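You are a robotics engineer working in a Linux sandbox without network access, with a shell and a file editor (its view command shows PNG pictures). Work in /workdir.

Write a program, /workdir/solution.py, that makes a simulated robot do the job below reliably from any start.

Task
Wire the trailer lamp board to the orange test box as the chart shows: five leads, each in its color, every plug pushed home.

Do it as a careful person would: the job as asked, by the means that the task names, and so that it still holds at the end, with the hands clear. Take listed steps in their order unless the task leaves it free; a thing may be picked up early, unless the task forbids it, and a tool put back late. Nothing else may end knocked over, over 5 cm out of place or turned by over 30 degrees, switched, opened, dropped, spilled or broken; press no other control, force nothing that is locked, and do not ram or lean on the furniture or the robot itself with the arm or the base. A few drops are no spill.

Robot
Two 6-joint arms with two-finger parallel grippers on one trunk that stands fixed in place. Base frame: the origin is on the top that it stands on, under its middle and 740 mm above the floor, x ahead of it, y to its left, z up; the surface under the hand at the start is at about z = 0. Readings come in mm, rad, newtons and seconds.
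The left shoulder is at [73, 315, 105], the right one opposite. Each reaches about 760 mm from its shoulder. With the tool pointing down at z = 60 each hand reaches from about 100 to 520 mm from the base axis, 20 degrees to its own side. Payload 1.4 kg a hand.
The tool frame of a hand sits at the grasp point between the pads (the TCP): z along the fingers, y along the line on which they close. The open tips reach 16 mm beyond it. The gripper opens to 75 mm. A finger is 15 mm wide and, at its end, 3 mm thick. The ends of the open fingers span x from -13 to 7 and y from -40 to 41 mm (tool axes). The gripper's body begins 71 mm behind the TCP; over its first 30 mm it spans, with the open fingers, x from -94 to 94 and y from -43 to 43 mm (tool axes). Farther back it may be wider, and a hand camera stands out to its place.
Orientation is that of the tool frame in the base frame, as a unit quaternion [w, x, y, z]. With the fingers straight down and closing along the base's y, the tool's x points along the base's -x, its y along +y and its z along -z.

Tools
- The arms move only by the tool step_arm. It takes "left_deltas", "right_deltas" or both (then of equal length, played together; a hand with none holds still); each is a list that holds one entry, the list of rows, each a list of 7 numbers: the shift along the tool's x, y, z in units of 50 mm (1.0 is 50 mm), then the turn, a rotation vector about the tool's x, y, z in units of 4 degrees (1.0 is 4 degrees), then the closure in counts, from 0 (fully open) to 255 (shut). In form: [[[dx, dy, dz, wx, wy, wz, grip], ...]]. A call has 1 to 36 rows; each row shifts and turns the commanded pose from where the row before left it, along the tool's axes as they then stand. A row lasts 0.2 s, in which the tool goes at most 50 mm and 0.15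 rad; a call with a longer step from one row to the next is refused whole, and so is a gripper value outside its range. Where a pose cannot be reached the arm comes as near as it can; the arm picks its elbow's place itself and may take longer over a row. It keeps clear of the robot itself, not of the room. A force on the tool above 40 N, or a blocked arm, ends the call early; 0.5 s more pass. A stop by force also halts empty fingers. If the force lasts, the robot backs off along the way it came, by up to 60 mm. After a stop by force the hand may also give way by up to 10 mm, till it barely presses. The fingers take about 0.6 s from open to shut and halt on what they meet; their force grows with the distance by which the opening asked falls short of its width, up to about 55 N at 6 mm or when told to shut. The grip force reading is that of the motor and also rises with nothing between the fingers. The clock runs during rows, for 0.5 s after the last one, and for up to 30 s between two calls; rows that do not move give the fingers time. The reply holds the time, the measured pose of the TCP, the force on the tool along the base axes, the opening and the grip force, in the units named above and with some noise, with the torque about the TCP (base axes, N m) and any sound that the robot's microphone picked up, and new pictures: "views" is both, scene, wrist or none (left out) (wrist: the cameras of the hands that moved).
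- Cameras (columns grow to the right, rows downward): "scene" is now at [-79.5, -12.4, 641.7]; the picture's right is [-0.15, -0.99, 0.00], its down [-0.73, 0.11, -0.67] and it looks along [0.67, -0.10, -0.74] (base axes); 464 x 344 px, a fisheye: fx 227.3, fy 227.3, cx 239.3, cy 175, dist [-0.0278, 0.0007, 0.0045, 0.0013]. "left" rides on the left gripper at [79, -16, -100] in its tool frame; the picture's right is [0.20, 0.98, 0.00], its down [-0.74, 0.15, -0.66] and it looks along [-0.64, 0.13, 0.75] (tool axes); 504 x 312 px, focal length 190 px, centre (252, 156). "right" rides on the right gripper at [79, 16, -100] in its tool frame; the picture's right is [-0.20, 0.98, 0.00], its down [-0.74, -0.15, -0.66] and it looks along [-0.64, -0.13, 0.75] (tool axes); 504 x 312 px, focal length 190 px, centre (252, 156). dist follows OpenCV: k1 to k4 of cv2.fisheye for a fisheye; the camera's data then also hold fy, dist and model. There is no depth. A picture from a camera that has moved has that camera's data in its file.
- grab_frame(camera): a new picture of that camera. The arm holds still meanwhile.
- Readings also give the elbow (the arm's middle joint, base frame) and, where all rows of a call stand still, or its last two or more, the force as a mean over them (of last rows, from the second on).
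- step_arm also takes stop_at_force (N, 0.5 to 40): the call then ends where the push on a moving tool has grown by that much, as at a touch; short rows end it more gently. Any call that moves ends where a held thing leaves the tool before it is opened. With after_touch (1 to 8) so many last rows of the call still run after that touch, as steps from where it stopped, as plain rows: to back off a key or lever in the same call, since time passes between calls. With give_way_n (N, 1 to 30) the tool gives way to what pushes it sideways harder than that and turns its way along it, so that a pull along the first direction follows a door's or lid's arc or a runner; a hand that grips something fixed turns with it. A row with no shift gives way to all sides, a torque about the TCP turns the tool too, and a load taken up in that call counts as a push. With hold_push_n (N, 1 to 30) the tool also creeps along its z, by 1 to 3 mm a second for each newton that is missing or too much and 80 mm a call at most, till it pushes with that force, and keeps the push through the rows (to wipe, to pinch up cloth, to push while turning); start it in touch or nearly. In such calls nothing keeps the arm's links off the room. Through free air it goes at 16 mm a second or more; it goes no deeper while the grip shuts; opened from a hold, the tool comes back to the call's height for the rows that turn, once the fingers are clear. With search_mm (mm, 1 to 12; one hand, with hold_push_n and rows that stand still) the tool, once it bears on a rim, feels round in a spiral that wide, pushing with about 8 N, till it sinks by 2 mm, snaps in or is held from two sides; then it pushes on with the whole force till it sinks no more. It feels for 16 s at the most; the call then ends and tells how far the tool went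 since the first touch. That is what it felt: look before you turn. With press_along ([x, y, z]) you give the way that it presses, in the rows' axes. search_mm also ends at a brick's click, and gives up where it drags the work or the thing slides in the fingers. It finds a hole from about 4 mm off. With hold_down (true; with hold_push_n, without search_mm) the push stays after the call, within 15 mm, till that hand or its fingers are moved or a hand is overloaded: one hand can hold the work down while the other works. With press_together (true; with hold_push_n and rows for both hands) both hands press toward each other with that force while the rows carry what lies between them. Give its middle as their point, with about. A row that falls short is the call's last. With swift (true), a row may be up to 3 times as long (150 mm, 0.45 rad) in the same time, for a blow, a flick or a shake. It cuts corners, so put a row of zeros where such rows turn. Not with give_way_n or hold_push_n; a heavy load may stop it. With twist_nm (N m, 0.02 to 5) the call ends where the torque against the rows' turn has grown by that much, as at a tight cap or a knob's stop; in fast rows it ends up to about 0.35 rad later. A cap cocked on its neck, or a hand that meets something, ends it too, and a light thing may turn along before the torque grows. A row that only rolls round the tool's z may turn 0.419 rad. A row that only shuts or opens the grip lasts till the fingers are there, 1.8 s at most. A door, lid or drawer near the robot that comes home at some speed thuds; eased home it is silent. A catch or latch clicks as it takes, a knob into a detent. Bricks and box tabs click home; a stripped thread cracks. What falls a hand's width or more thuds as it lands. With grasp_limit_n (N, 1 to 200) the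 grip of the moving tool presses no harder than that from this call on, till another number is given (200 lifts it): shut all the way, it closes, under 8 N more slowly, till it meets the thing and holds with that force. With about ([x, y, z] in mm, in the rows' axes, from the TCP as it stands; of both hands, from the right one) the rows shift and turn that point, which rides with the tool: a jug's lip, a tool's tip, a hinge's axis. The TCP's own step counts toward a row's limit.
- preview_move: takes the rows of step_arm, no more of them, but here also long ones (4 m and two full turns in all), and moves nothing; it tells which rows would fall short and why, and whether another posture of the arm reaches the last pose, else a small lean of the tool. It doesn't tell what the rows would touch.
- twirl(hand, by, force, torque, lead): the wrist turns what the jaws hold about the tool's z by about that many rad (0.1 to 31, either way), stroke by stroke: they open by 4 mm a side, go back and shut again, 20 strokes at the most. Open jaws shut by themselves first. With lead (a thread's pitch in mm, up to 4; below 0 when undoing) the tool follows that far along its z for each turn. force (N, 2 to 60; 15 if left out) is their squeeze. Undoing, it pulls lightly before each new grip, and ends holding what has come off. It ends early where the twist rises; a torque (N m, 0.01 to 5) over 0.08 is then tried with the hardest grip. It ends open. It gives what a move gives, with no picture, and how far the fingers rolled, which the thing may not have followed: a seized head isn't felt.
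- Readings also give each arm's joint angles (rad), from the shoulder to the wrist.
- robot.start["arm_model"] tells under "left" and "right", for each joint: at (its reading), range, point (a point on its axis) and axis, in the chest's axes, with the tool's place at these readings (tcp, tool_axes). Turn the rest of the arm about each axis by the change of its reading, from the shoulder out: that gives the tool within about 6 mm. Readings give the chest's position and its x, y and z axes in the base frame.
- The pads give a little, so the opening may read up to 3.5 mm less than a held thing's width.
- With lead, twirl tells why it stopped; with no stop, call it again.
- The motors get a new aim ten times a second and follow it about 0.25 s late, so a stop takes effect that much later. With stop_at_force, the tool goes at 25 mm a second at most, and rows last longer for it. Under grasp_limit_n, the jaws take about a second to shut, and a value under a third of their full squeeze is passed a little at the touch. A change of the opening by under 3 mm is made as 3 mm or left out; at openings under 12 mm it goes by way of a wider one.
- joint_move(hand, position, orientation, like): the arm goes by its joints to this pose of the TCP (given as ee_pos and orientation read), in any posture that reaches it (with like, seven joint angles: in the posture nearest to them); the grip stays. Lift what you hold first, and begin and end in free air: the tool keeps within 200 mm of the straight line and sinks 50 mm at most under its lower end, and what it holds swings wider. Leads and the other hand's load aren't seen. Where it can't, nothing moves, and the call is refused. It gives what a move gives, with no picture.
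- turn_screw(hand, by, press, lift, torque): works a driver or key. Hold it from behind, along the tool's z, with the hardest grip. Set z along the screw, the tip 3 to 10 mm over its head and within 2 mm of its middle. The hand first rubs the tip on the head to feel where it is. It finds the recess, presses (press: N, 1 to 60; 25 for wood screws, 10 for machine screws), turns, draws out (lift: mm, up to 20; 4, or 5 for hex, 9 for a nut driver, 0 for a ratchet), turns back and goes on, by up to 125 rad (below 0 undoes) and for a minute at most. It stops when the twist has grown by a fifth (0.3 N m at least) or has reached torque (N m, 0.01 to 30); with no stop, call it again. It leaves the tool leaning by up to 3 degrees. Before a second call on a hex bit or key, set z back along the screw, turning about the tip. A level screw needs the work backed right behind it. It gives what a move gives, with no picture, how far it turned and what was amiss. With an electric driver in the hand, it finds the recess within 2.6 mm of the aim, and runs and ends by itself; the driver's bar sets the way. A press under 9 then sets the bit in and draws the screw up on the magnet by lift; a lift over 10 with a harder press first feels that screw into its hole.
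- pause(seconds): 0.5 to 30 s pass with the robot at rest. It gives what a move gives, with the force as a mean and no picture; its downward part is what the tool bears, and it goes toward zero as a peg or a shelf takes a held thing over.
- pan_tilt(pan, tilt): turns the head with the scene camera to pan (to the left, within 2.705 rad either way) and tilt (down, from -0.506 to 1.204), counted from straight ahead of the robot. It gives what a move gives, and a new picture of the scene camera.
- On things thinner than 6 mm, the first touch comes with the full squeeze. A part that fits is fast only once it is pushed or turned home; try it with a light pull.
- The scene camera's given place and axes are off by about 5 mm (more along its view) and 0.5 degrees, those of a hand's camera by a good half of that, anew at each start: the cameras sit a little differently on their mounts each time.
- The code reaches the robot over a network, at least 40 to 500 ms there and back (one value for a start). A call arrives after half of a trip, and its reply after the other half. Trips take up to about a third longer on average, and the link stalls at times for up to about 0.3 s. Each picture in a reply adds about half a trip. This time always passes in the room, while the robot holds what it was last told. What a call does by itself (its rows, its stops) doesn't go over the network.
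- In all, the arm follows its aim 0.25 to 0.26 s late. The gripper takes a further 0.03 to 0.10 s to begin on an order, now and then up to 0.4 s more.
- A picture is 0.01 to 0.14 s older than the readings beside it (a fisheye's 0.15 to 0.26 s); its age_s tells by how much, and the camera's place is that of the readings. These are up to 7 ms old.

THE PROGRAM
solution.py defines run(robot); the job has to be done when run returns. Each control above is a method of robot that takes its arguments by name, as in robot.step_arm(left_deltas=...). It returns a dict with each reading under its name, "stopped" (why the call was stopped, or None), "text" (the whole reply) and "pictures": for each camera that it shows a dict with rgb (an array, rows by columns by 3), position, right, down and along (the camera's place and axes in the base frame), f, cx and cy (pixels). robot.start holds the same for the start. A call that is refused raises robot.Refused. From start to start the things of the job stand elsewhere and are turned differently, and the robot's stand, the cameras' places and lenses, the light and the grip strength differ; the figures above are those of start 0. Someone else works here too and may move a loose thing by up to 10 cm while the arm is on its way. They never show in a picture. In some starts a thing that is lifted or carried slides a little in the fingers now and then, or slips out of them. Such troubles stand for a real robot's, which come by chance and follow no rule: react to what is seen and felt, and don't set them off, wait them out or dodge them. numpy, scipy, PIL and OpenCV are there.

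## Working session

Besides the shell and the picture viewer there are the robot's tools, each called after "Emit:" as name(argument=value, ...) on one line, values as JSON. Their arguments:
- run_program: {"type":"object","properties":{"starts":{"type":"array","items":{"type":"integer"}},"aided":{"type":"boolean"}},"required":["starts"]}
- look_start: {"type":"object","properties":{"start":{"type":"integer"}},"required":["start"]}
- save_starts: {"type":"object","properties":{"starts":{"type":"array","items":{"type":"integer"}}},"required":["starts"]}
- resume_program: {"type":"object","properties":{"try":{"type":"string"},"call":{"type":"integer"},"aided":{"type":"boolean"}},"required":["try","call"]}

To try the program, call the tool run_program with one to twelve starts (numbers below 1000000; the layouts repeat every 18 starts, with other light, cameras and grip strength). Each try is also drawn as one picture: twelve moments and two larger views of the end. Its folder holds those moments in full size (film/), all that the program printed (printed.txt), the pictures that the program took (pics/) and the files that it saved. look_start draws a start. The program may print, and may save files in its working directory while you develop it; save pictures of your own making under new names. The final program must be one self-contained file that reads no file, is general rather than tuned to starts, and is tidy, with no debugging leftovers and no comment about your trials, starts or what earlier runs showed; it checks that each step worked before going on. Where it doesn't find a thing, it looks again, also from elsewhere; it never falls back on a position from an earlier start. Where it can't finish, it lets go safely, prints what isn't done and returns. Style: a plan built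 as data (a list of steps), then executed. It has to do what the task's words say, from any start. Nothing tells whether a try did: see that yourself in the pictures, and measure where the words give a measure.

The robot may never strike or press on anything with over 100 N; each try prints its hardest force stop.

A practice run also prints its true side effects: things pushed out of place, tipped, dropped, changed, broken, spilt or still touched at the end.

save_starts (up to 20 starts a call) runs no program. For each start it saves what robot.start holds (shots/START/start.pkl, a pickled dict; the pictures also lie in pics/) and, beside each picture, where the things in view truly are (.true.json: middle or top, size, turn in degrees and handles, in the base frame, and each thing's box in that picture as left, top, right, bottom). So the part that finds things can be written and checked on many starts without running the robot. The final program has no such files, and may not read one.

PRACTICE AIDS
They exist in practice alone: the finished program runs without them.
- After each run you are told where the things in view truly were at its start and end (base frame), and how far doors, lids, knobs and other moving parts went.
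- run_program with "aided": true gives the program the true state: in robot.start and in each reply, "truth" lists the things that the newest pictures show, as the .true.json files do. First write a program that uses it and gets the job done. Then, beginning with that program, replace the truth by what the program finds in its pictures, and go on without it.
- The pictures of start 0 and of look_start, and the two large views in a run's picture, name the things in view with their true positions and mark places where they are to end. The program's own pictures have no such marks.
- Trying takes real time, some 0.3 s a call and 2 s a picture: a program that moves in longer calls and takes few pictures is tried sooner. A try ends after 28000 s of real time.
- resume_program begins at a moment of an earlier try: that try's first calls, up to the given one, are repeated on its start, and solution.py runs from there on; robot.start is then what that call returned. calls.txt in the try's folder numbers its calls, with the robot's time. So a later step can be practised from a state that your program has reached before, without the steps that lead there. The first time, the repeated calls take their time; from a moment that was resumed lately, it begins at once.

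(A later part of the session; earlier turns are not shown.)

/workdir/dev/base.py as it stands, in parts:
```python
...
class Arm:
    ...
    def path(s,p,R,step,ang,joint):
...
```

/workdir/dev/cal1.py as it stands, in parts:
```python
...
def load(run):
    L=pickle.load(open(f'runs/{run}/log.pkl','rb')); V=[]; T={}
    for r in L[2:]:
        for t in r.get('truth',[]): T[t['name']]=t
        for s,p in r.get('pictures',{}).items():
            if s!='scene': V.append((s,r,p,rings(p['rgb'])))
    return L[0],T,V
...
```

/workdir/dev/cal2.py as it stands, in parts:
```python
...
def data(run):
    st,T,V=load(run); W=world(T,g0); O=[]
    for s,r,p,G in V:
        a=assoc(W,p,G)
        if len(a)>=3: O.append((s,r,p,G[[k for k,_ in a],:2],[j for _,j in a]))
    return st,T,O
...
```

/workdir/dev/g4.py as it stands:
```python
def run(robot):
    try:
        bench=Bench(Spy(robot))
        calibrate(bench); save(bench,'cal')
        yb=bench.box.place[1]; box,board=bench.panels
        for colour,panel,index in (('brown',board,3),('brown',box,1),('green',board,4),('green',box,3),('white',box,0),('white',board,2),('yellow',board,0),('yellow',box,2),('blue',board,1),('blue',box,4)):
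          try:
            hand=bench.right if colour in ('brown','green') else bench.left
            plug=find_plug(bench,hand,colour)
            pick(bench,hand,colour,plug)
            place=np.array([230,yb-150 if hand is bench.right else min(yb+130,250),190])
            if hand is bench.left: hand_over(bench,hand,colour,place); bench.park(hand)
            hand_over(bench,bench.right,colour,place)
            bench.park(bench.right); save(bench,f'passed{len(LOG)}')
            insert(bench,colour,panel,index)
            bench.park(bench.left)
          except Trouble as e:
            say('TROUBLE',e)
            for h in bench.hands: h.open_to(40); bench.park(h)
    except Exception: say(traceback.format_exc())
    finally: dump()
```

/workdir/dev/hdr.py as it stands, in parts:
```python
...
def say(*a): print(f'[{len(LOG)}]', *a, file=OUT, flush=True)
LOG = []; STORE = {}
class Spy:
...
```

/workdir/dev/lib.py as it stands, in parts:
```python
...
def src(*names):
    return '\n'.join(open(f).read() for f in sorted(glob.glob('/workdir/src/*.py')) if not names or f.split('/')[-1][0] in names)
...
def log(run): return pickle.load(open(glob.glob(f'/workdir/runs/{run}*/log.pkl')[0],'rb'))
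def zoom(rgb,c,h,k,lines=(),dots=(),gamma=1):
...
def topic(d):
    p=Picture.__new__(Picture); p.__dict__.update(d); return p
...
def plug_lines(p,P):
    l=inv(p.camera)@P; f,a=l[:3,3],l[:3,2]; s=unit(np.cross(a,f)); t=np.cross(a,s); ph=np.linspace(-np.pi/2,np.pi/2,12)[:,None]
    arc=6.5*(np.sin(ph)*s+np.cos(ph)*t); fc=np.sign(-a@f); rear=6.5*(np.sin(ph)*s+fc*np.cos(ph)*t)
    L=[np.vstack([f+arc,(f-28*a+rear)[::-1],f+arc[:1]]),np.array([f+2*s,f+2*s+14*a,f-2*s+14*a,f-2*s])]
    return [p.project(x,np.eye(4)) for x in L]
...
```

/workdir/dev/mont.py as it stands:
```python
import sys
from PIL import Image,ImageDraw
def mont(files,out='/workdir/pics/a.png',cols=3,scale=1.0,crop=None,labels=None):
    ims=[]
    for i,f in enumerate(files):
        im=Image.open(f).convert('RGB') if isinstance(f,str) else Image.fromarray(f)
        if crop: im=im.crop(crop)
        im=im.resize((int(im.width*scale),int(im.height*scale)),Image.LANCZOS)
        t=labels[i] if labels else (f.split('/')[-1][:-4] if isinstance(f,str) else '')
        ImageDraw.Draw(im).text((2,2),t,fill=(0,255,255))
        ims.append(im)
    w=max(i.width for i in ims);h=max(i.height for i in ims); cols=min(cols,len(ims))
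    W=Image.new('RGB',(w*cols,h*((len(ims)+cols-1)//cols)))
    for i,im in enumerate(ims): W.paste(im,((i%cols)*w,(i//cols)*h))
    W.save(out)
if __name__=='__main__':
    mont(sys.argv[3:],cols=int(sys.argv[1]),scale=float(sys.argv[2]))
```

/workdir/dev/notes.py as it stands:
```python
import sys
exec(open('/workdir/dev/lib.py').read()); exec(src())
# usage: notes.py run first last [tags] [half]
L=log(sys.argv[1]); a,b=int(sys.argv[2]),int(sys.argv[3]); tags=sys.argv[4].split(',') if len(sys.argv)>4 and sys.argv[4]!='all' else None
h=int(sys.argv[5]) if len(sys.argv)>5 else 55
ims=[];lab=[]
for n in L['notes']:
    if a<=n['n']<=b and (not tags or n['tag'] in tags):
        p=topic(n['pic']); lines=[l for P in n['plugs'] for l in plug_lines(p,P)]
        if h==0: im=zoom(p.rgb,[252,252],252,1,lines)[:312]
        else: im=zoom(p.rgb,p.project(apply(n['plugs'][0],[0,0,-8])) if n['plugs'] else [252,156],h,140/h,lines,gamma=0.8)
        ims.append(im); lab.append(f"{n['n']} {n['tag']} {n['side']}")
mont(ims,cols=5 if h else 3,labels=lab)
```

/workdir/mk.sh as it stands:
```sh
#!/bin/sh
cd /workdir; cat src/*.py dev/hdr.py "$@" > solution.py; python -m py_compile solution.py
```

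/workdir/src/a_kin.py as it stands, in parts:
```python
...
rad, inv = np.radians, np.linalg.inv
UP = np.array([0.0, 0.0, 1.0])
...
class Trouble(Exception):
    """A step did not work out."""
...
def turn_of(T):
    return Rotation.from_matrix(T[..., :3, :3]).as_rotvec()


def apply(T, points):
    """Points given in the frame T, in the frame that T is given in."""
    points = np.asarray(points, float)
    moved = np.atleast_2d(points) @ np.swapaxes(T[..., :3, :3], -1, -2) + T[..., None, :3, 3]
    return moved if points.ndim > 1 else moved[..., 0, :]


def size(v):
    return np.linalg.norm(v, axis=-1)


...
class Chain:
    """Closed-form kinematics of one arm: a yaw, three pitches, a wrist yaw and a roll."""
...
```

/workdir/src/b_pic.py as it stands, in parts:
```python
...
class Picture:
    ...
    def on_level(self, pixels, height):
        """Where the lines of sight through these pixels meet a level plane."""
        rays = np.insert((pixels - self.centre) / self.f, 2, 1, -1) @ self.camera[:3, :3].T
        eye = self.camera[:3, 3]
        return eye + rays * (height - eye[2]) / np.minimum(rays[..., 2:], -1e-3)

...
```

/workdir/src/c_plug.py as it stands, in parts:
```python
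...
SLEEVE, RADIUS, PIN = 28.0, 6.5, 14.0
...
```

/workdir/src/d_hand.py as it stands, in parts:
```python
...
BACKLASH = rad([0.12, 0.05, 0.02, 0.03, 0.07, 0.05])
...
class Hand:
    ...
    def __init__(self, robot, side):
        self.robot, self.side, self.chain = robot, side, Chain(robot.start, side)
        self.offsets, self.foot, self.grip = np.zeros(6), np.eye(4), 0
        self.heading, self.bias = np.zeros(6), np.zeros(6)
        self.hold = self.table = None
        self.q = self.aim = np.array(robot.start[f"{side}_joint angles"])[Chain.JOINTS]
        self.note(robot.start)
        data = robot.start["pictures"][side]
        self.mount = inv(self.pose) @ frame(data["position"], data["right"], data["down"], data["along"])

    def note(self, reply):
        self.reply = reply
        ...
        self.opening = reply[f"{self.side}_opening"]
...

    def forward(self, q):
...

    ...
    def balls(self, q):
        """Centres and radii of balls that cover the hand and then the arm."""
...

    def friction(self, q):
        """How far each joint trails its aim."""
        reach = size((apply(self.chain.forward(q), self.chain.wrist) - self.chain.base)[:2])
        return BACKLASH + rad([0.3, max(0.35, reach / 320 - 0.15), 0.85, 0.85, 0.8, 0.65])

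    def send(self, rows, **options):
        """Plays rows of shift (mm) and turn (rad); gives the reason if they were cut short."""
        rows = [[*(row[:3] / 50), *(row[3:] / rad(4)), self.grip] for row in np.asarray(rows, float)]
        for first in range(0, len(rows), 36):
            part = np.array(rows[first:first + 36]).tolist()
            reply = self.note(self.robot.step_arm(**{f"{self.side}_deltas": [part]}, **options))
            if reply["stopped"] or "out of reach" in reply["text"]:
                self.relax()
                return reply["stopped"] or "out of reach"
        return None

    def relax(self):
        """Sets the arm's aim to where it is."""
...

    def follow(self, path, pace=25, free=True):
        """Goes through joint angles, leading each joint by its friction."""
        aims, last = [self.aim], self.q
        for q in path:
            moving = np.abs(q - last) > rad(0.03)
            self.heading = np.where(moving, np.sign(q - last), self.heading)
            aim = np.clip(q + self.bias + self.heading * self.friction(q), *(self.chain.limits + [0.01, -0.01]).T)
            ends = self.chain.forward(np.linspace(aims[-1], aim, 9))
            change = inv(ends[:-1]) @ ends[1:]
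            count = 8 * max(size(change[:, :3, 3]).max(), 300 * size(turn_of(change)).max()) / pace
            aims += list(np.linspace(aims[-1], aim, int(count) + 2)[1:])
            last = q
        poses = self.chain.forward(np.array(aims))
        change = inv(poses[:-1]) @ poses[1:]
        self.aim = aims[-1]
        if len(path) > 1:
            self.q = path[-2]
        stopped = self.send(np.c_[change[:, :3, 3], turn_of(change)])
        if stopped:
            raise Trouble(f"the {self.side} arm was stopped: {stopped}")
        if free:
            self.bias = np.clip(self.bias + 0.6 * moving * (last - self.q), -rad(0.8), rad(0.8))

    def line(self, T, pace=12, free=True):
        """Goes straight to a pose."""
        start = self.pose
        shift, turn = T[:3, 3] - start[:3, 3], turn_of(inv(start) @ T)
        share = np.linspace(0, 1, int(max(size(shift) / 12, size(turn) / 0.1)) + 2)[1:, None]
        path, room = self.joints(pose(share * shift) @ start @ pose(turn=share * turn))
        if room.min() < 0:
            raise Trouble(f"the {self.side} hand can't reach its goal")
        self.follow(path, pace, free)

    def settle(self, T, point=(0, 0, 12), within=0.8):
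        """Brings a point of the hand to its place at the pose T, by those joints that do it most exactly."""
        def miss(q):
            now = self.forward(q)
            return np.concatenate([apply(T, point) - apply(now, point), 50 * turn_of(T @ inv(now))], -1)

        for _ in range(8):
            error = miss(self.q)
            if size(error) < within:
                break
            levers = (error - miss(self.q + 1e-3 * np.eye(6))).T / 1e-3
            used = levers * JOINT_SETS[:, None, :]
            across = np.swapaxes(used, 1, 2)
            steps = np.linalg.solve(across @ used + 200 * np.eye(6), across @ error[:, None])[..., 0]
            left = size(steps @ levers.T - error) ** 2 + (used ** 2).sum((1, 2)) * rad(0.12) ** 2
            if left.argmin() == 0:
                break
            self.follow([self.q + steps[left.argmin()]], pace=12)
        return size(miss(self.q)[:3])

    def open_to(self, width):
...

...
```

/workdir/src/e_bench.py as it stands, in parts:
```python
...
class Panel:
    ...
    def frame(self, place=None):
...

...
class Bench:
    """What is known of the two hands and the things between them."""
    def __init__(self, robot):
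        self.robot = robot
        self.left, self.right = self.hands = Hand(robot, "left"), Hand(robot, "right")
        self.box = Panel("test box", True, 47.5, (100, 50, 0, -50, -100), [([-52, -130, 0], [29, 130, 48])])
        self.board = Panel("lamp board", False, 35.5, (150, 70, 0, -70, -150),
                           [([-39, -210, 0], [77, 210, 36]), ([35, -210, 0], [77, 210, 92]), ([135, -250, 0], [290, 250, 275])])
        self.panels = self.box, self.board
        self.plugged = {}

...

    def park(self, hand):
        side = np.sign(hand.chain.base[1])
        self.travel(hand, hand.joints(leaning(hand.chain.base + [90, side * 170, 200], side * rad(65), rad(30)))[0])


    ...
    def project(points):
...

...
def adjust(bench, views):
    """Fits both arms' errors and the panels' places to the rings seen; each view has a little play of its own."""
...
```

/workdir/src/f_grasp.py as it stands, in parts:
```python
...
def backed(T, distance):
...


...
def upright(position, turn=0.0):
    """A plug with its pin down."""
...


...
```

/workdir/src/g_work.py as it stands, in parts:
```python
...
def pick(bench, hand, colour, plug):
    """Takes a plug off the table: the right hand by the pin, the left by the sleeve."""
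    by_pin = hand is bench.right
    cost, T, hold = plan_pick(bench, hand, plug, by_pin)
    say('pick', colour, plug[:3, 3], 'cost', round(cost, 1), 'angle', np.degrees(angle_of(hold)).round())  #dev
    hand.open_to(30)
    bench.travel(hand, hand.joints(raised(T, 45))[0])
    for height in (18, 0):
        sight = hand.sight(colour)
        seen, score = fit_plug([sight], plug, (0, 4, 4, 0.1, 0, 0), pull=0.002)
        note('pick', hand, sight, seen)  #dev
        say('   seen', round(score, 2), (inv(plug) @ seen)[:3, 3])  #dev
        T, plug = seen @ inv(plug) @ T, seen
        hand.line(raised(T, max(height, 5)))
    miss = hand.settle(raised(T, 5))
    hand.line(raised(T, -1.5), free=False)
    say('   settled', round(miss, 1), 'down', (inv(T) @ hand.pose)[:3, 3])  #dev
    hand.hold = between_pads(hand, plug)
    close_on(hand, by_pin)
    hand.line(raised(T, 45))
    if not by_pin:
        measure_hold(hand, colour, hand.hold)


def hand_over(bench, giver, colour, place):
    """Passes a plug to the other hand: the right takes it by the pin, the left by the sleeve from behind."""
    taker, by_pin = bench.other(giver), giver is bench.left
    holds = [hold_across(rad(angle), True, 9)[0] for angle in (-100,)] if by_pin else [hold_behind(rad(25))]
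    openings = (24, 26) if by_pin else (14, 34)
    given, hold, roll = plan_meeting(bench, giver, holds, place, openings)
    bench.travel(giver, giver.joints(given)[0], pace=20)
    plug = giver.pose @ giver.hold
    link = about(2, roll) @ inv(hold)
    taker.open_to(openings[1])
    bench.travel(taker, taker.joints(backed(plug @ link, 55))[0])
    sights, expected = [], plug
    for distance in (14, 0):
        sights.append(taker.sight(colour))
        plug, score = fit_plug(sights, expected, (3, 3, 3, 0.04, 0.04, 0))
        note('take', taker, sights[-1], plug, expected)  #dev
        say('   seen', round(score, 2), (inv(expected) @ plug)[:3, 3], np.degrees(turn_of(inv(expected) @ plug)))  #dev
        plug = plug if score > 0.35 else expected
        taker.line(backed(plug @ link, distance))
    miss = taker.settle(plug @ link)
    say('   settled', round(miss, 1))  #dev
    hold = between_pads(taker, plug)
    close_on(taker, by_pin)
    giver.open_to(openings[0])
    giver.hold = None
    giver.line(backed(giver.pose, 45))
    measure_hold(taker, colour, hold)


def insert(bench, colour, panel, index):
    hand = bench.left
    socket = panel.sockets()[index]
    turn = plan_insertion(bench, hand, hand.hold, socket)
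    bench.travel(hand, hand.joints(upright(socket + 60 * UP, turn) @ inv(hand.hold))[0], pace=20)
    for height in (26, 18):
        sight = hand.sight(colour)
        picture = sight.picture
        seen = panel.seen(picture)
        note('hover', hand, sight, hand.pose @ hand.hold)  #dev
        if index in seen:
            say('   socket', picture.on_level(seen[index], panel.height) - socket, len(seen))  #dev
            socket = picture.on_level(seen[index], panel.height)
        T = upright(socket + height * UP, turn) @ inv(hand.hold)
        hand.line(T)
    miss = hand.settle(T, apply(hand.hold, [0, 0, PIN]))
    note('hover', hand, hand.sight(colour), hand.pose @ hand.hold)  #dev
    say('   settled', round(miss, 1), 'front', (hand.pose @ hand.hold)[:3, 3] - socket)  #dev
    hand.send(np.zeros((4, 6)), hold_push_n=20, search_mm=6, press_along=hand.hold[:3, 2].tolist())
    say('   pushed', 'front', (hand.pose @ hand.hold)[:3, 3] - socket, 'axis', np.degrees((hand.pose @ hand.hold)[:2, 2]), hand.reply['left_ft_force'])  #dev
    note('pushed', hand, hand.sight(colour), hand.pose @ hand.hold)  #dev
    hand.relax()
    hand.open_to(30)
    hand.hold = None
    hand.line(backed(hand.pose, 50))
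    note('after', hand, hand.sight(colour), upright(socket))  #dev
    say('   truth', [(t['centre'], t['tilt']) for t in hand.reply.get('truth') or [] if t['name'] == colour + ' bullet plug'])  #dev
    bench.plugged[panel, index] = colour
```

View /workdir/pics/a.png

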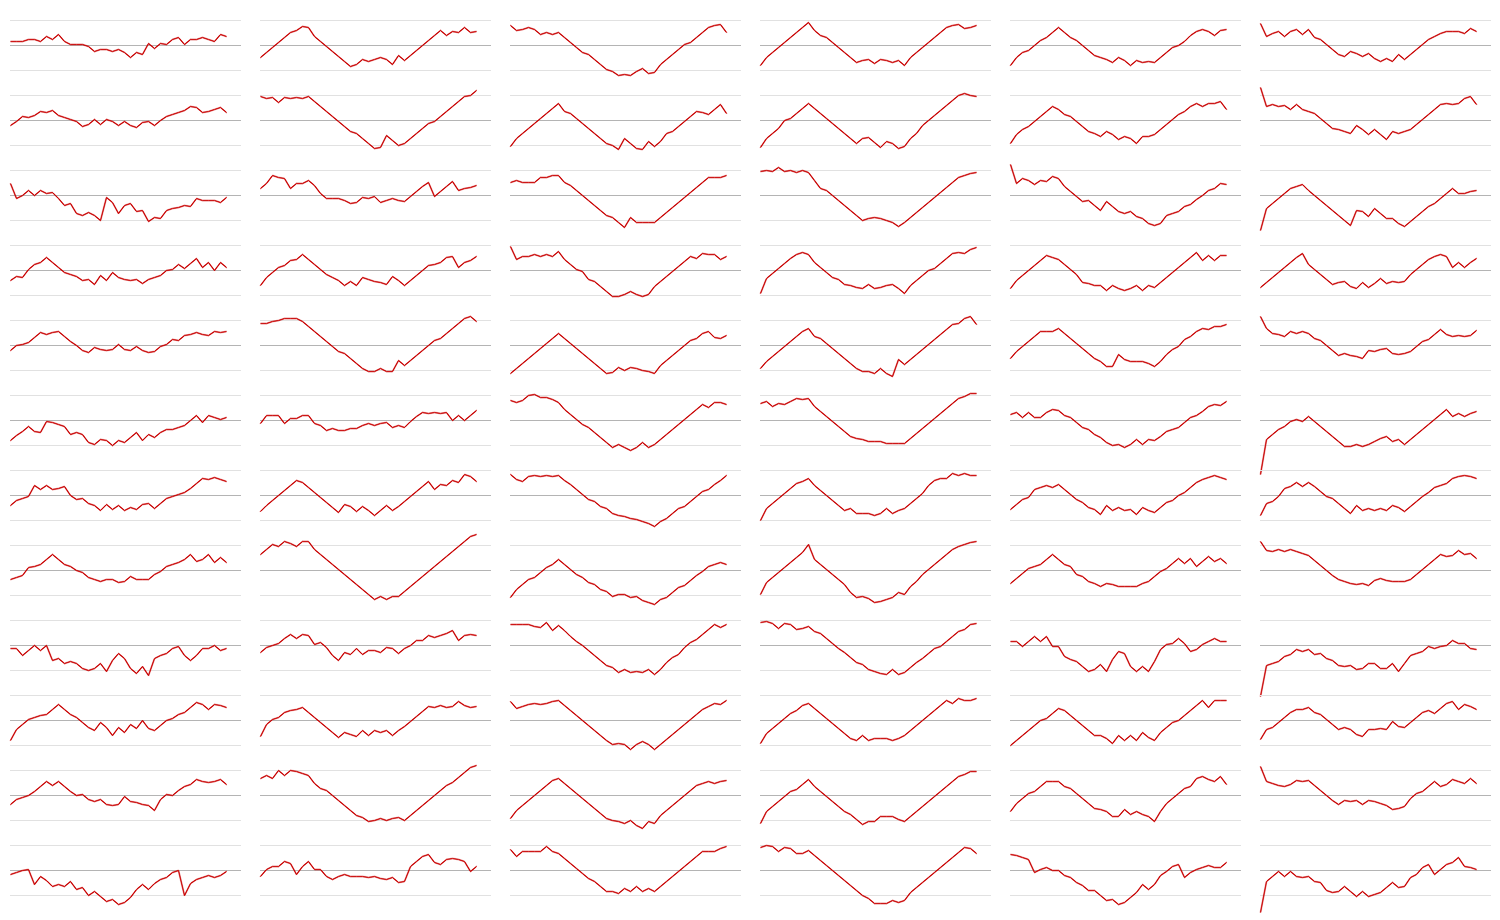

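```bash
cd /workdir && python dev/notes.py 018 60 290 take,hold,hover,pushed,after 45 && python - <<'E'
from PIL import Image
im=Image.open('/workdir/pics/a.png'); print(im.size)
import pickle
L=pickle.load(open('/workdir/runs/018_start0/log.pkl','rb'))['log']
print([round(L[i]['time_s']-L[i-1]['time_s'],1) for i in (90,151,211)])
E
```

```text
(1400, 1680)
[4.4, 18.0, 12.7]
```

View /workdir/pics/a.png

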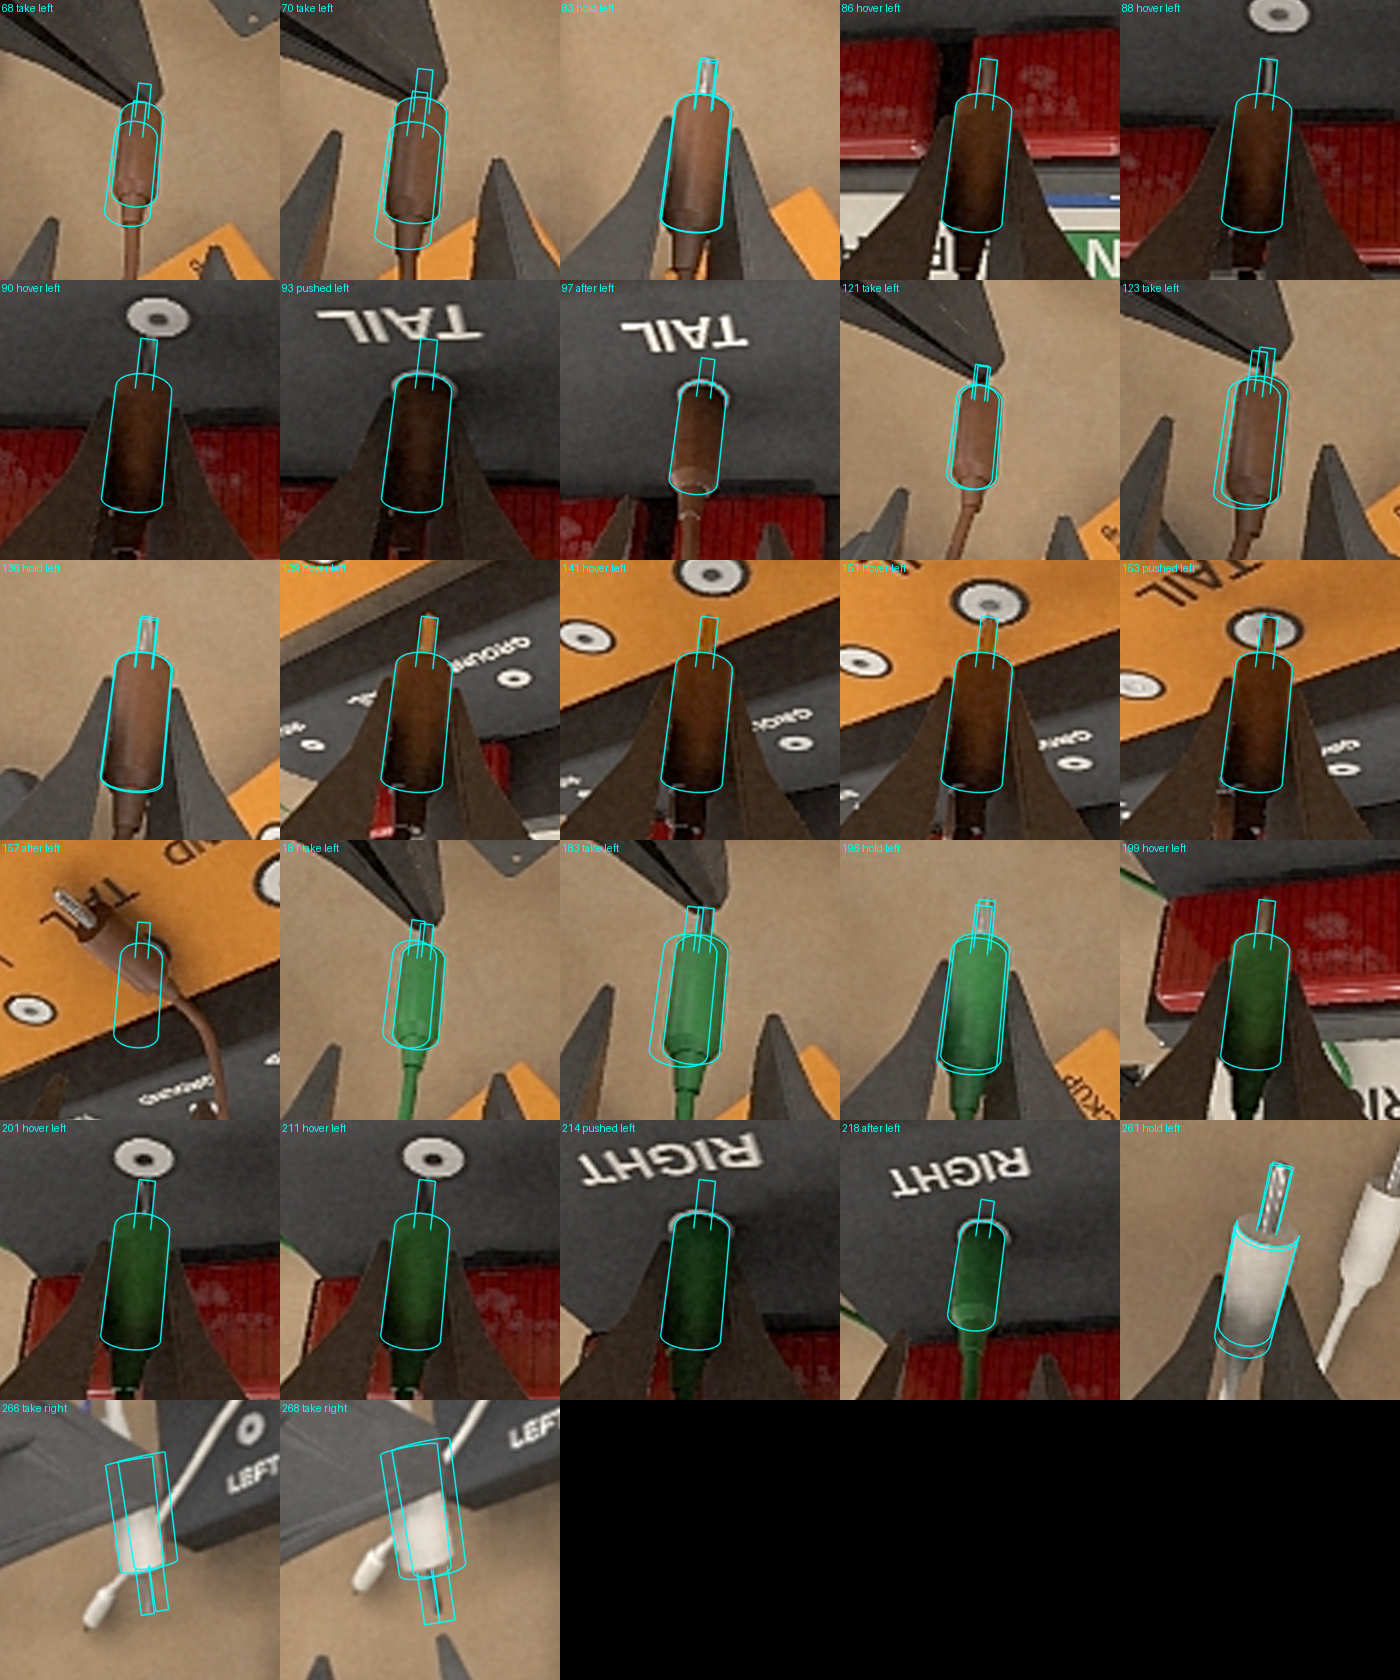

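```bash
cd /workdir && python - <<'E'
s=open('src/d_hand.py').read()
s=s.replace("self.heading, self.bias = np.zeros(6), np.zeros(6)\n        self.hold","self.heading, self.bias = np.zeros(6), np.zeros((2, 6))\n        self.hold")
s=s.replace('''        self.mount = inv(self.pose) @ frame(data["position"], data["right"], data["down"], data["along"])
''','''        self.mount = inv(self.pose) @ frame(data["position"], data["right"], data["down"], data["along"])
        self.relax()
''')
a=s.index('    def friction'); b=s.index('    def send')
s=s[:a]+'''    def friction(self, q):
        """How far each joint trails its aim, going up and going down."""
        reach = size((apply(self.chain.forward(q), self.chain.wrist) - self.chain.base)[:2])
        return self.bias + [[1], [-1]] * (BACKLASH + rad([0.33, max(0.3, reach / 320 - 0.2), 0.82, 0.9, 0.65, 0.52]))

'''+s[b:]
a=s.index('    def follow'); b=s.index('    def line')
s=s[:a]+'''    def follow(self, path, pace=25, free=True):
        """Goes through joint angles, leading each joint by its friction; in free air it learns that friction."""
        aims, last = [self.aim], self.q
        for q in path:
            moving = np.abs(q - last) > rad(0.03)
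            self.heading = np.where(moving, np.sign(q - last), self.heading)
            up, down = self.friction(q)
            aim = q + (up + down) / 2 + np.where(moving, 0.5, 0.3) * self.heading * (up - down)
            aim = np.clip(aim, *(self.chain.limits + [0.01, -0.01]).T)
            ends = self.chain.forward(np.linspace(aims[-1], aim, 9))
            change = inv(ends[:-1]) @ ends[1:]
            count = 8 * max(size(change[:, :3, 3]).max(), 300 * size(turn_of(change)).max()) / pace
            aims += list(np.linspace(aims[-1], aim, int(count) + 2)[1:])
            last = q
        poses = self.chain.forward(np.array(aims + aims[-1:] * (3 if len(aims) > 5 else 1)))
        change = inv(poses[:-1]) @ poses[1:]
        self.aim = aims[-1]
        if len(path) > 1:
            self.q = path[-2]
        stopped = self.send(np.c_[change[:, :3, 3], turn_of(change)])
        if stopped:
            raise Trouble(f"the {self.side} arm was stopped: {stopped}")
        if free:
            used = moving & (self.heading == [[1], [-1]])
            self.bias = np.clip(self.bias + 0.7 * used * (last - self.q), -rad(1), rad(1))

'''+s[b:]
s=s.replace("50 * turn_of(T @ inv(now))","25 * turn_of(T @ inv(now))")
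s=s.replace('''        for _ in range(8):
            error = miss(self.q)
''','''        for _ in range(10):
            error = miss(self.q)
            TRACE.append(size(error))  #dev
''')
s=s.replace('''        return size(miss(self.q)[:3])''','''        say('   settle', np.array(TRACE), np.degrees(self.bias).ravel() if len(TRACE) > 8 else ''); TRACE.clear()  #dev
        return size(miss(self.q)[:3])''')
s=s.replace("within=0.8","within=0.9")
open('src/d_hand.py','w').write(s)
s=open('dev/hdr.py').read()
s=s.replace("LOG = []; STORE = {}","LOG = []; STORE = {}; TRACE = []")
open('dev/hdr.py','w').write(s)
s=open('src/g_work.py').read()
s=s.replace("    say('   settled', round(miss, 1))  #dev\n","")
s=s.replace("say('   settled', round(miss, 1), 'down',","say('   down',")
a=s.index("    for height in (26, 18):")
s=s[:a]+'''    tip = apply(hand.hold, [0, 0, PIN])

    def over(height):
        return upright(socket + (PIN + height) * UP, turn) @ inv(hand.hold)

    for height in (14, 6, 3):
        sight = hand.sight(colour)
        picture = sight.picture
        seen = panel.seen(picture)
        if index in seen:
            say('   socket', picture.on_level(seen[index], panel.height) - socket, len(seen))  #dev
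            socket = picture.on_level(seen[index], panel.height)
        hand.line(over(height))
    for attempt in range(3):
        hand.settle(over(3), tip, 0.7)
        hand.line(over(-7), pace=3, free=False)
        sunk = socket - apply(hand.pose, tip)
        say('   sunk', sunk, hand.reply['left_ft_force'])  #dev
        note('touch', hand, hand.sight(colour), hand.pose @ hand.hold)  #dev
        break
    hand.send(np.zeros((4, 6)), hold_push_n=22, search_mm=10, press_along=hand.hold[:3, 2].tolist())
    say('   pushed', 'front', (hand.pose @ hand.hold)[:3, 3] - socket, 'axis', np.degrees((hand.pose @ hand.hold)[:2, 2]), hand.reply['left_ft_force'])  #dev
    hand.relax()
    hand.send(np.zeros((8, 6)), hold_push_n=30, press_along=hand.hold[:3, 2].tolist())
    say('   pushed', 'front', (hand.pose @ hand.hold)[:3, 3] - socket, 'axis', np.degrees((hand.pose @ hand.hold)[:2, 2]), hand.reply['left_ft_force'])  #dev
    note('pushed', hand, hand.sight(colour), hand.pose @ hand.hold)  #dev
    hand.relax()
    hand.open_to(30)
    hand.hold = None
    hand.line(backed(hand.pose, 50))
    note('after', hand, hand.sight(colour), upright(socket))  #dev
    say('   truth', [(t['centre'], t['tilt'], t['foot_top_z']) for t in hand.reply.get('truth') or [] if t['name'] == colour + ' bullet plug'])  #dev
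    bench.plugged[panel, index] = colour
'''
open('src/g_work.py','w').write(s)
s=open('src/e_bench.py').read()
s=s.replace('''    def park(self, hand):
''','''    def park(self, hand):
''')
open('src/e_bench.py','w').write(s)
s=open('dev/g4.py').read()
s=s.replace("for h in bench.hands: h.open_to(40); bench.park(h)","for h in bench.hands: h.open_to(40); h.line(backed(h.pose,40))\n            for h in bench.hands: bench.park(h)")
open('dev/g4.py','w').write(s)
E
./mk.sh dev/g4.py
```

```text
(no output)
```

Emit:
run_program(starts=[0], aided=true)

```text
start 0: the program ran to its end; ended at 628 s after 270 calls; force stops 0; side effects: tw white b is still touched; picture: runs/020_start0/film.png
truly, at the start (base frame, mm): white test lead middle [333.0, 497.0, 2.0]; white bullet plug middle [206.0, 479.0, 7.0], turned 106.0 degrees; white bullet plug middle [215.0, 448.0, 7.0], turned 106.0 degrees; brown test lead middle [335.0, -290.0, 6.0]; brown bullet plug middle [213.0, -320.0, 7.0], turned 109.0 degrees; brown bullet plug middle [223.0, -350.0, 7.0], turned 109.0 degrees; yellow test lead middle [420.0, 562.0, 2.0]; yellow bullet plug middle [293.0, 551.0, 7.0], turned 101.0 degrees; yellow bullet plug middle [299.0, 521.0, 7.0], turned 109.0 degrees; green test lead middle [486.0, -372.0, 2.0]; green bullet plug middle [382.0, -298.0, 7.0], turned 62.0 degrees; green bullet plug middle [367.0, -326.0, 6.0], turned 62.0 degrees; blue test lead middle [537.0, 323.0, 2.0]; trailer lamp board middle [368.0, 38.0, 46.0], turned -89.0 degrees; wiring chart middle [545.0, 32.0, 133.0], turned -90.0 degrees; five way test box middle [220.0, 40.0, 24.0], turned -90.0 degrees
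truly, at the end (base frame, mm): white test lead middle [334.0, 176.0, 101.0]; white bullet plug middle [287.0, 330.0, 10.0], turned -27.0 degrees; white bullet plug middle [235.0, 141.0, 199.0], turned 59.0 degrees; yellow test lead middle [420.0, 562.0, 2.0]; yellow bullet plug middle [293.0, 551.0, 7.0], turned 101.0 degrees; yellow bullet plug middle [299.0, 521.0, 7.0], turned 109.0 degrees; green test lead middle [311.0, -27.0, 60.0]; blue test lead middle [537.0, 323.0, 2.0]; blue bullet plug middle [416.0, 365.0, 7.0], turned 78.0 degrees; blue bullet plug middle [409.0, 333.0, 7.0], turned 78.0 degrees; five way test box middle [220.0, 40.0, 24.0], turned -90.0 degrees; trailer lamp board middle [368.0, 38.0, 46.0], turned -89.0 degrees; wiring chart middle [545.0, 32.0, 133.0], turned -90.0 degrees
```

```bash
cd /workdir; tail -n +5 runs/020_start0/out.txt | grep -v 'meet\|saved\|insertion cost\|closed\|seen\|hold\|socket' | cut -c1-150
```

```text
[55] pick brown [ 212.  -353.7    6.5] cost 0.7 angle 115.0
[62]    settle [1.6 0.8] 
[63]    down [-1.1 -0.4 -2. ]
[79]    settle [1.7 2.8 2.4 1.  1.2 0.9] 
[103]    settle [1.5 2.4 2.4 1.7 2.1 3.3 3.4 2.8 0.8 0.8] [ 0.   0.1 -0.3 -0.6  0.3  0.   0.1 -0.3 -0.1 -0.   0.2 -0.4]
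[104]    sunk [-1.3  1.6  0.9] [0.4, -1.0, 8.4]
[106]    robot: step_arm the left tool went since the first touch: [-0.4, -1.2, -0.3]
[106]    pushed front [-0.2 -3.2 12.2] axis [0.7 1.9] [-0.5, 1.3, 13.5]
[108]    pushed front [ 1.  -1.3 10.4] axis [2.6 0.6] [-4.3, 1.7, 20.0]
[113]    truth [([220.0, -236.0, 7.0], 90, [-3.0, 16.0]), ([328.0, -126.0, 46.0], 90, [36.0, 55.0])]
[122] TROUBLE no free brown plug is in sight
[130] pick green [ 352.5 -319.7    6.5] cost 0.7 angle 115.0
[144]    settle [1.4 1.6 2.2 1.1 1.3 1.8 1.7 1.5 0.7] [-0.2  0.3 -0.4 -0.2  0.   0.1  0.2 -0.1 -0.2  0.1 -0.   0.1]
[145]    down [ 2.  -0.7  0.4]
[157]    settle [1.6 1.4 1.  0.6] 
[170]    settle [2.8 0.7] 
[171]    sunk [1.1 0.6 2.5] [0.9, -3.9, 5.9]
[173]    robot: step_arm the left tool went since the first touch: [2.7, 1.3, -8.2] | stopped in row 4 (left hand): it sank and bears again, or is hel
[174]    pushed front [ 1.7 -1.7  4.2] axis [ 1.7 -2.7] [0.7, -0.8, 0.2]
[176]    pushed front [ 1.6 -0.8  0.6] axis [ 2.5 -3.6] [-2.5, 0.8, 16.5]
[181]    truth [([362.0, -267.0, 7.0], 90, [-3.0, 16.0]), ([352.0, -112.0, 57.0], 1, [31.0, 83.0])]
[184] pick green [ 351.3 -275.8    6.5] cost 0.0 angle -95.0
[190]    settle [0.9] 
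[191]    down [-0.6 -1.   1.6]
[202]    settle [2.2 0.5] 
[215]    settle [0.6] 
[216]    sunk [-0.1 -0.9  1.2] [0.1, 0.3, 8.7]
[218]    robot: step_arm the left tool went since the first touch: [-1.4, 0.1, -0.2]
[218]    pushed front [ 0.7  2.2 11.5] axis [ 2.4 -0.6] [-0.6, -1.3, 8.6]
[220]    pushed front [0.4 1.9 7.2] axis [ 3.6 -2.5] [-4.5, 8.0, 25.4]
[225]    truth [([240.0, -29.0, 56.0], 81, [43.0, 69.0]), ([352.0, -112.0, 57.0], 2, [31.0, 84.0])]
[228] pick white [204.4 450.8   6.5] cost 0.0 angle 90.0
[239]    settle [2.2 2.4 1.  1.  1.  0.4] 
[240]    down [ 0.3  0.  -1.8]
[261]    settle [13.7  3.8  1.2  1.9  2.5  2.1  1.6  1.5  1.2  2.3] [-0.8  0.4 -0.9  0.6 -0.1  0.6 -0.9 -0.1 -1.   0.9 -1.  -0. ]
[267] TROUBLE the left arm was stopped: out of reach
[270] Traceback (most recent call last):
  File "solution.py", line 1056, in run
    if hand is bench.left: hand_over(bench,hand,colour,place); bench.park(hand)
                                                               ~~~~~~~~~~^^^^^^
  File "solution.py", line 596, in park
    self.travel(hand, hand.joints(leaning(hand.chain.base + [90, side * 170, 200], side * rad(65), rad(30)))[0])
    ~~~~~~~~~~~^^^^^^^^^^^^^^^^^^^^^^^^^^^^^^^^^^^^^^^^^^^^^^^^^^^^^^^^^^^^^^^^^^^^^^^^^^^^^^^^^^^^^^^^^^^^^^^^^
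  File "solution.py", line 592, in travel
    hand.follow(routes(vias)[0, 1:], pace)
    ~~~~~~~~~~~^^^^^^^^^^^^^^^^^^^^^^^^^^^
  File "solution.py", line 431, in follow
    raise Trouble(f"the {self.side} arm was stopped: {stopped}")
<run_path>.Trouble: the left arm was stopped: out of reach

During handling of the above exception, another exception occurred:

Traceback (most recent call last):
  File "solution.py", line 1063, in run
    for h in bench.hands: h.open_to(40); h.line(backed(h.pose,40))
                                         ~~~~~~^^^^^^^^^^^^^^^^^^^
  File "solution.py", line 444, in line
    self.follow(path, pace, free)
    ~~~~~~~~~~~^^^^^^^^^^^^^^^^^^
  File "solution.py", line 431, in follow
    raise Trouble(f"the {self.side} arm was stopped: {stopped}")
<run_path>.Trouble: the left arm was stopped: out of reach
```

```bash
cd /workdir && grep -n '^\[2[4-7]' runs/020_start0/out.txt | cut -c1-420 | head -20; cat > /tmp/v6.py <<'E'
exec(open('/workdir/dev/lib.py').read()); exec(src())
say=lambda *a:print(*a)
L=log('020')['log']
for i in range(243,270):
    print(i+1,L[i]['call'],L[i]['stopped'],[l[:300] for l in L[i]['text'].split('\n') if 'reach' in l or 'short' in l]) if 'reach' in L[i]['text'] or 'short' in L[i]['text'] else 0
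class R:
    def joint_move(s,**k): return s.start
for run in ('016_start0','016_start4','016_start7','016_start13'):
    D=log(run); r=R(); r.start=D['start']
    for hb,hd in ((47.5,35.5),(48.5,39.5)):
        b=Bench(r); d=pickle.load(open(f'/workdir/runs/{run}/cal.pkl','rb'))
        for h,s in zip(b.hands,d['hands']): h.mount=s['mount']
        b.box.place,b.board.place=d['places']; b.box.row[:,2]=hb; b.board.row[:,2]=hd
        views=[(getattr(b,s),topic(p),{pn:rows[pn.name] for pn in b.panels}) for s,p,rows in D['views']]
        m=adjust(b,views); print('    ',run,hd,(m**2).sum().round(),b.box.place[:2],b.board.place[:2])
E
python /tmp/v6.py
```

```text
79:[240]    down [ 0.3  0.  -1.8]
80:[241]    closed left 11.6
81:[243]    hold left score 0.91 off [-0.8  0.3 -0. ] angle [90.1 90.7] opening 11.6
82:[243]    meet -100 cost 2.7 [2.8 2.8 2.7] [231. 145. 189.] roll 110.0 pin [-0.9  0.2 -0.4] giver [ 0.2 -0.7 -0.7] taker [ 0.6  0.4 -0.7] y [ 0.1 -0.9 -0.4] ray [ 0.1  0.5 -0.8]
83:[248]    seen 0.71 [3.7 0.8 0.3] [-1.6  2.5 -0. ]
84:[250]    seen 0.5 [ 2.4  3.4 -1.5] [-0.3  1.8  0. ]
85:[261]    settle [13.7  3.8  1.2  1.9  2.5  2.1  1.6  1.5  1.2  2.3] [-0.8  0.4 -0.9  0.6 -0.1  0.6 -0.9 -0.1 -1.   0.9 -1.  -0. ]
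86:[262]    closed right 2.1
87:[265]    hold right score 1.12 off [-5.1 -0.2  0.5] angle [-102.   -99.5] opening 2.1
88:[266]    robot: step_arm left hand out of reach, approached as far as the arm can: row 19 (row 19: the arm would meet the other arm; short by 16.0 mm and 0.087 rad)
89:[267] TROUBLE the left arm was stopped: out of reach
90:[269]    robot: step_arm left hand out of reach, approached as far as the arm can: row 3 (row 3: the arm would meet the other arm; short by 9.0 mm and 0.0 rad)
91:[270] Traceback (most recent call last):
266 step_arm None ['left hand out of reach, approached as far as the arm can: row 19 (row 19: the arm would meet the other arm; short by 16.0 mm and 0.087 rad)']
269 step_arm None ['left hand out of reach, approached as far as the arm can: row 3 (row 3: the arm would meet the other arm; short by 9.0 mm and 0.0 rad)']
[[0.1, 0.5, 0.0, -0.2, -0.1, -4.6, 0.1, 1.7, 4.5, 0.3, 0.8, -0.0, 0.0, -0.0], [0.1, 0.8, 0.9, -1.1, 0.9, 7.0, -0.1, -1.7, 6.1, -0.2, 0.1, -0.0, 0.0, -0.0]] play 0.05
     016_start0 35.5 91.0 [232.96  42.94] [350.14  40.51]
[[0.1, 0.5, 0.1, -0.4, -0.0, -4.6, 0.1, 1.8, 1.7, 0.3, -0.6, -0.0, -0.0, -0.0], [0.1, 0.8, 0.9, -1.2, 0.9, 7.0, -0.1, -1.8, 2.7, -0.2, -1.3, -0.0, 0.0, -0.0]] play 0.05
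     016_start0 39.5 87.0 [231.96  42.92] [349.4   40.49]
[[1.0, 0.1, -0.3, -3.4, 2.9, -3.0, -12.4, -2.2, 4.2, -0.1, 1.0, 0.0, -0.0, -0.0], [0.4, 0.4, 0.6, 2.2, 2.0, 0.8, 12.4, 2.2, 5.6, -0.1, 0.8, -0.0, -0.0, -0.0]] play 0.07
     016_start4 35.5 172.0 [284.68  92.  ] [394.35  91.7 ]
[[1.0, 0.0, -0.2, -3.5, 2.9, -3.0, -12.4, -2.1, -0.7, -0.1, -0.5, 0.0, -0.0, -0.0], [0.4, 0.4, 0.6, 2.1, 2.0, 0.8, 12.4, 2.1, 1.1, -0.2, -0.7, -0.0, -0.0, -0.0]] play 0.07
     016_start4 39.5 165.0 [283.66  92.04] [393.61  91.72]
[[-0.0, 0.3, 0.2, 5.0, -0.1, 0.0, 11.2, 1.6, -1.3, 0.4, 0.9, 0.0, 0.0, -0.0], [0.4, 0.4, 0.4, -1.2, 0.1, -2.7, -11.2, -1.6, 5.7, -0.3, 0.7, -0.0, -0.0, 0.0]] play 0.06
     016_start7 35.5 224.0 [223.71  39.52] [332.92  39.91]
[[-0.0, 0.3, 0.3, 5.0, -0.1, 0.0, 11.3, 1.6, -4.1, 0.5, -0.7, 0.0, 0.0, -0.0], [0.4, 0.4, 0.5, -1.2, 0.1, -2.7, -11.3, -1.6, 2.1, -0.3, -0.9, -0.0, -0.0, -0.0]] play 0.06
     016_start7 39.5 224.0 [222.57  39.55] [332.06  39.94]
[[0.3, 0.6, -0.5, 0.9, 1.5, 0.9, 1.5, -1.1, 4.0, 0.3, 0.8, -0.0, -0.0, -0.1], [0.3, -0.1, 0.6, -0.7, 1.5, -3.0, -1.5, 1.1, 6.8, -0.3, 1.2, -0.0, 0.0, -0.0]] play 0.07
     016_start13 35.5 123.0 [282.85  88.72] [392.52  88.81]
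[[0.3, 0.6, -0.4, 0.8, 1.6, 0.8, 1.5, -1.0, -0.5, 0.3, -0.7, -0.0, -0.0, -0.1], [0.3, -0.2, 0.6, -0.8, 1.5, -3.0, -1.5, 1.0, 1.8, -0.3, -0.3, -0.0, -0.0, -0.0]] play 0.07
     016_start13 39.5 113.0 [281.81  88.72] [391.76  88.81]
```

```bash
cd /workdir && sed -i 's/Panel("test box", True, 47.5/Panel("test box", True, 48.5/; s/Panel("lamp board", False, 35.5/Panel("lamp board", False, 39.0/; s/\[77, 210, 36\]/[77, 210, 39]/' src/e_bench.py && cat >> dev/lib.py <<'E'
def bench_of(run,name='cal'):
    class R:
        start=log(run)['start']
        def joint_move(s,**k): return s.start
    b=Bench(R()); d=pickle.load(open(glob.glob(f'/workdir/runs/{run}*/{name}.pkl')[0],'rb'))
    for h,s in zip(b.hands,d['hands']): h.__dict__.update(s)
    b.box.place,b.board.place=d['places']; return b
def jq(r,side): return np.array(r[side+'_joint angles'])[Chain.JOINTS]
E
cat > /tmp/v7.py <<'E'
exec(open('/workdir/dev/lib.py').read()); exec(src())
for run,ks in (('020',(248,250,251,261,264,266,269)),('018',(80,133,193,277,280))):
  L=log(run)['log']; b=bench_of(run)
  for k in ks:
    r=L[k-1]; (c,ra),(d,_)=b.left.balls(jq(r,'left')),b.right.balls(jq(r,'right'))
    g=size(c[:,None]-d)-ra[:,None]-ra; g[:3,:3]=999; o=np.argsort(g.ravel())[:4]
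    print(run,k,[(int(i//len(ra)),int(i%len(ra)),int(g.ravel()[i])) for i in o], np.degrees(jq(r,'left')).round(), np.degrees(jq(r,'right')).round())
E
python /tmp/v7.py
```

```text
020 248 [(4, 1, 53), (4, 0, 54), (4, 2, 61), (7, 0, 66)] [ 12. -28. 117.  61.  50.   8.] [ 94.  13.  85.  53. 129. -98.]
020 250 [(13, 7, 42), (4, 2, 45), (4, 4, 45), (13, 6, 46)] [ 12. -28. 117.  61.  49.   8.] [ 90.  18.  84.  48. 127. -99.]
020 251 [(4, 4, 36), (2, 4, 38), (1, 4, 42), (13, 6, 45)] [ 12. -28. 117.  61.  49.   8.] [  87.   19.   87.   45.  125. -102.]
020 261 [(4, 4, 29), (2, 4, 36), (13, 6, 36), (13, 7, 39)] [ 12. -28. 117.  61.  49.   8.] [  87.   19.   87.   43.  127. -102.]
020 264 [(1, 4, 39), (0, 4, 43), (2, 4, 44), (0, 7, 50)] [  2. -27. 108.  76.  45.  -5.] [  87.   19.   87.   43.  127. -102.]
020 266 [(19, 14, 31), (20, 14, 37), (21, 6, 55), (18, 14, 60)] [-57. -32. 113.  70.  85.   5.] [  87.   19.   87.   43.  127. -102.]
020 269 [(19, 14, 31), (20, 14, 37), (21, 6, 56), (18, 14, 60)] [-57. -32. 111.  72.  85.   5.] [  87.   19.   87.   43.  127. -102.]
018 80 [(13, 5, 31), (1, 7, 36), (2, 7, 38), (0, 7, 42)] [ 43.  12. 101.  47.  40. 104.] [ 27. -20. 114.  61.  48. -20.]
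018 133 [(13, 5, 34), (1, 7, 37), (2, 7, 41), (0, 7, 43)] [44. 18. 89. 54. 42. 94.] [ 25. -26. 116.  59.  52. -21.]
018 193 [(13, 5, 23), (1, 7, 39), (13, 7, 43), (2, 7, 43)] [43. 18. 93. 55. 36. 92.] [ 37. -28. 115.  59.  68. -10.]
018 277 [(13, 7, 28), (13, 6, 29), (4, 4, 32), (4, 2, 33)] [ 13. -28. 115.  60.  56.   8.] [  88.   18.   87.   37.  126. -102.]
018 280 [(19, 14, 34), (20, 14, 44), (21, 6, 46), (20, 6, 54)] [-52. -33. 114.  68.  85.   7.] [  88.   18.   88.   37.  125. -103.]
```

```bash
cd /workdir && cat > /tmp/v8.py <<'E'
exec(open('/workdir/dev/lib.py').read()); exec(src())
L=log('020'); ims=[];lab=[]
for n in L['notes']:
    if n['tag'] in('touch','pushed'):
        p=topic(n['pic']); P=n['plugs'][0]
        ims.append(zoom(p.rgb,p.project(apply(P,[0,0,8])),22,8,plug_lines(p,P)[1:],gamma=.6)); lab.append(f"{n['n']} {n['tag']}")
mont(ims,cols=4,labels=lab)
E
python /tmp/v8.py; ls runs/020_start0; grep 'hold\|socket' runs/020_start0/out.txt
```

```text
cal.pkl
calls.txt
film
film.png
log.pkl
out.txt
passed162.pkl
passed207.pkl
passed85.pkl
pics
printed.txt
solution.py
[83]    hold left score 0.35 off [-0.9  0.5 -1. ] angle [25.1 24. ] opening 11.6
[88]    socket [ 1.6 -0.4  0. ] 4
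[90]    socket [-0.3  1.1  0. ] 3
[92]    socket [ 1.8 -1.2  0. ] 3
[161]    hold left score 0.72 off [-0.9  0.6  1.6] angle [25.  26.6] opening 11.6
[164]    socket [ 1.7 -0.3  0. ] 3
[166]    socket [2.4 0.2 0. ] 3
[168]    socket [-0.8  0.3  0. ] 2
[206]    hold left score 0.61 off [-1.5  0.1 -0.8] angle [24.5 24.9] opening 11.6
[210]    socket [ 0.5 -0.1  0. ] 3
[212]    socket [ 0.7 -0.1  0. ] 3
[214]    socket [-1.5  0.1 -0. ] 3
[243]    hold left score 0.91 off [-0.8  0.3 -0. ] angle [90.1 90.7] opening 11.6
[265]    hold right score 1.12 off [-5.1 -0.2  0.5] angle [-102.   -99.5] opening 2.1
```

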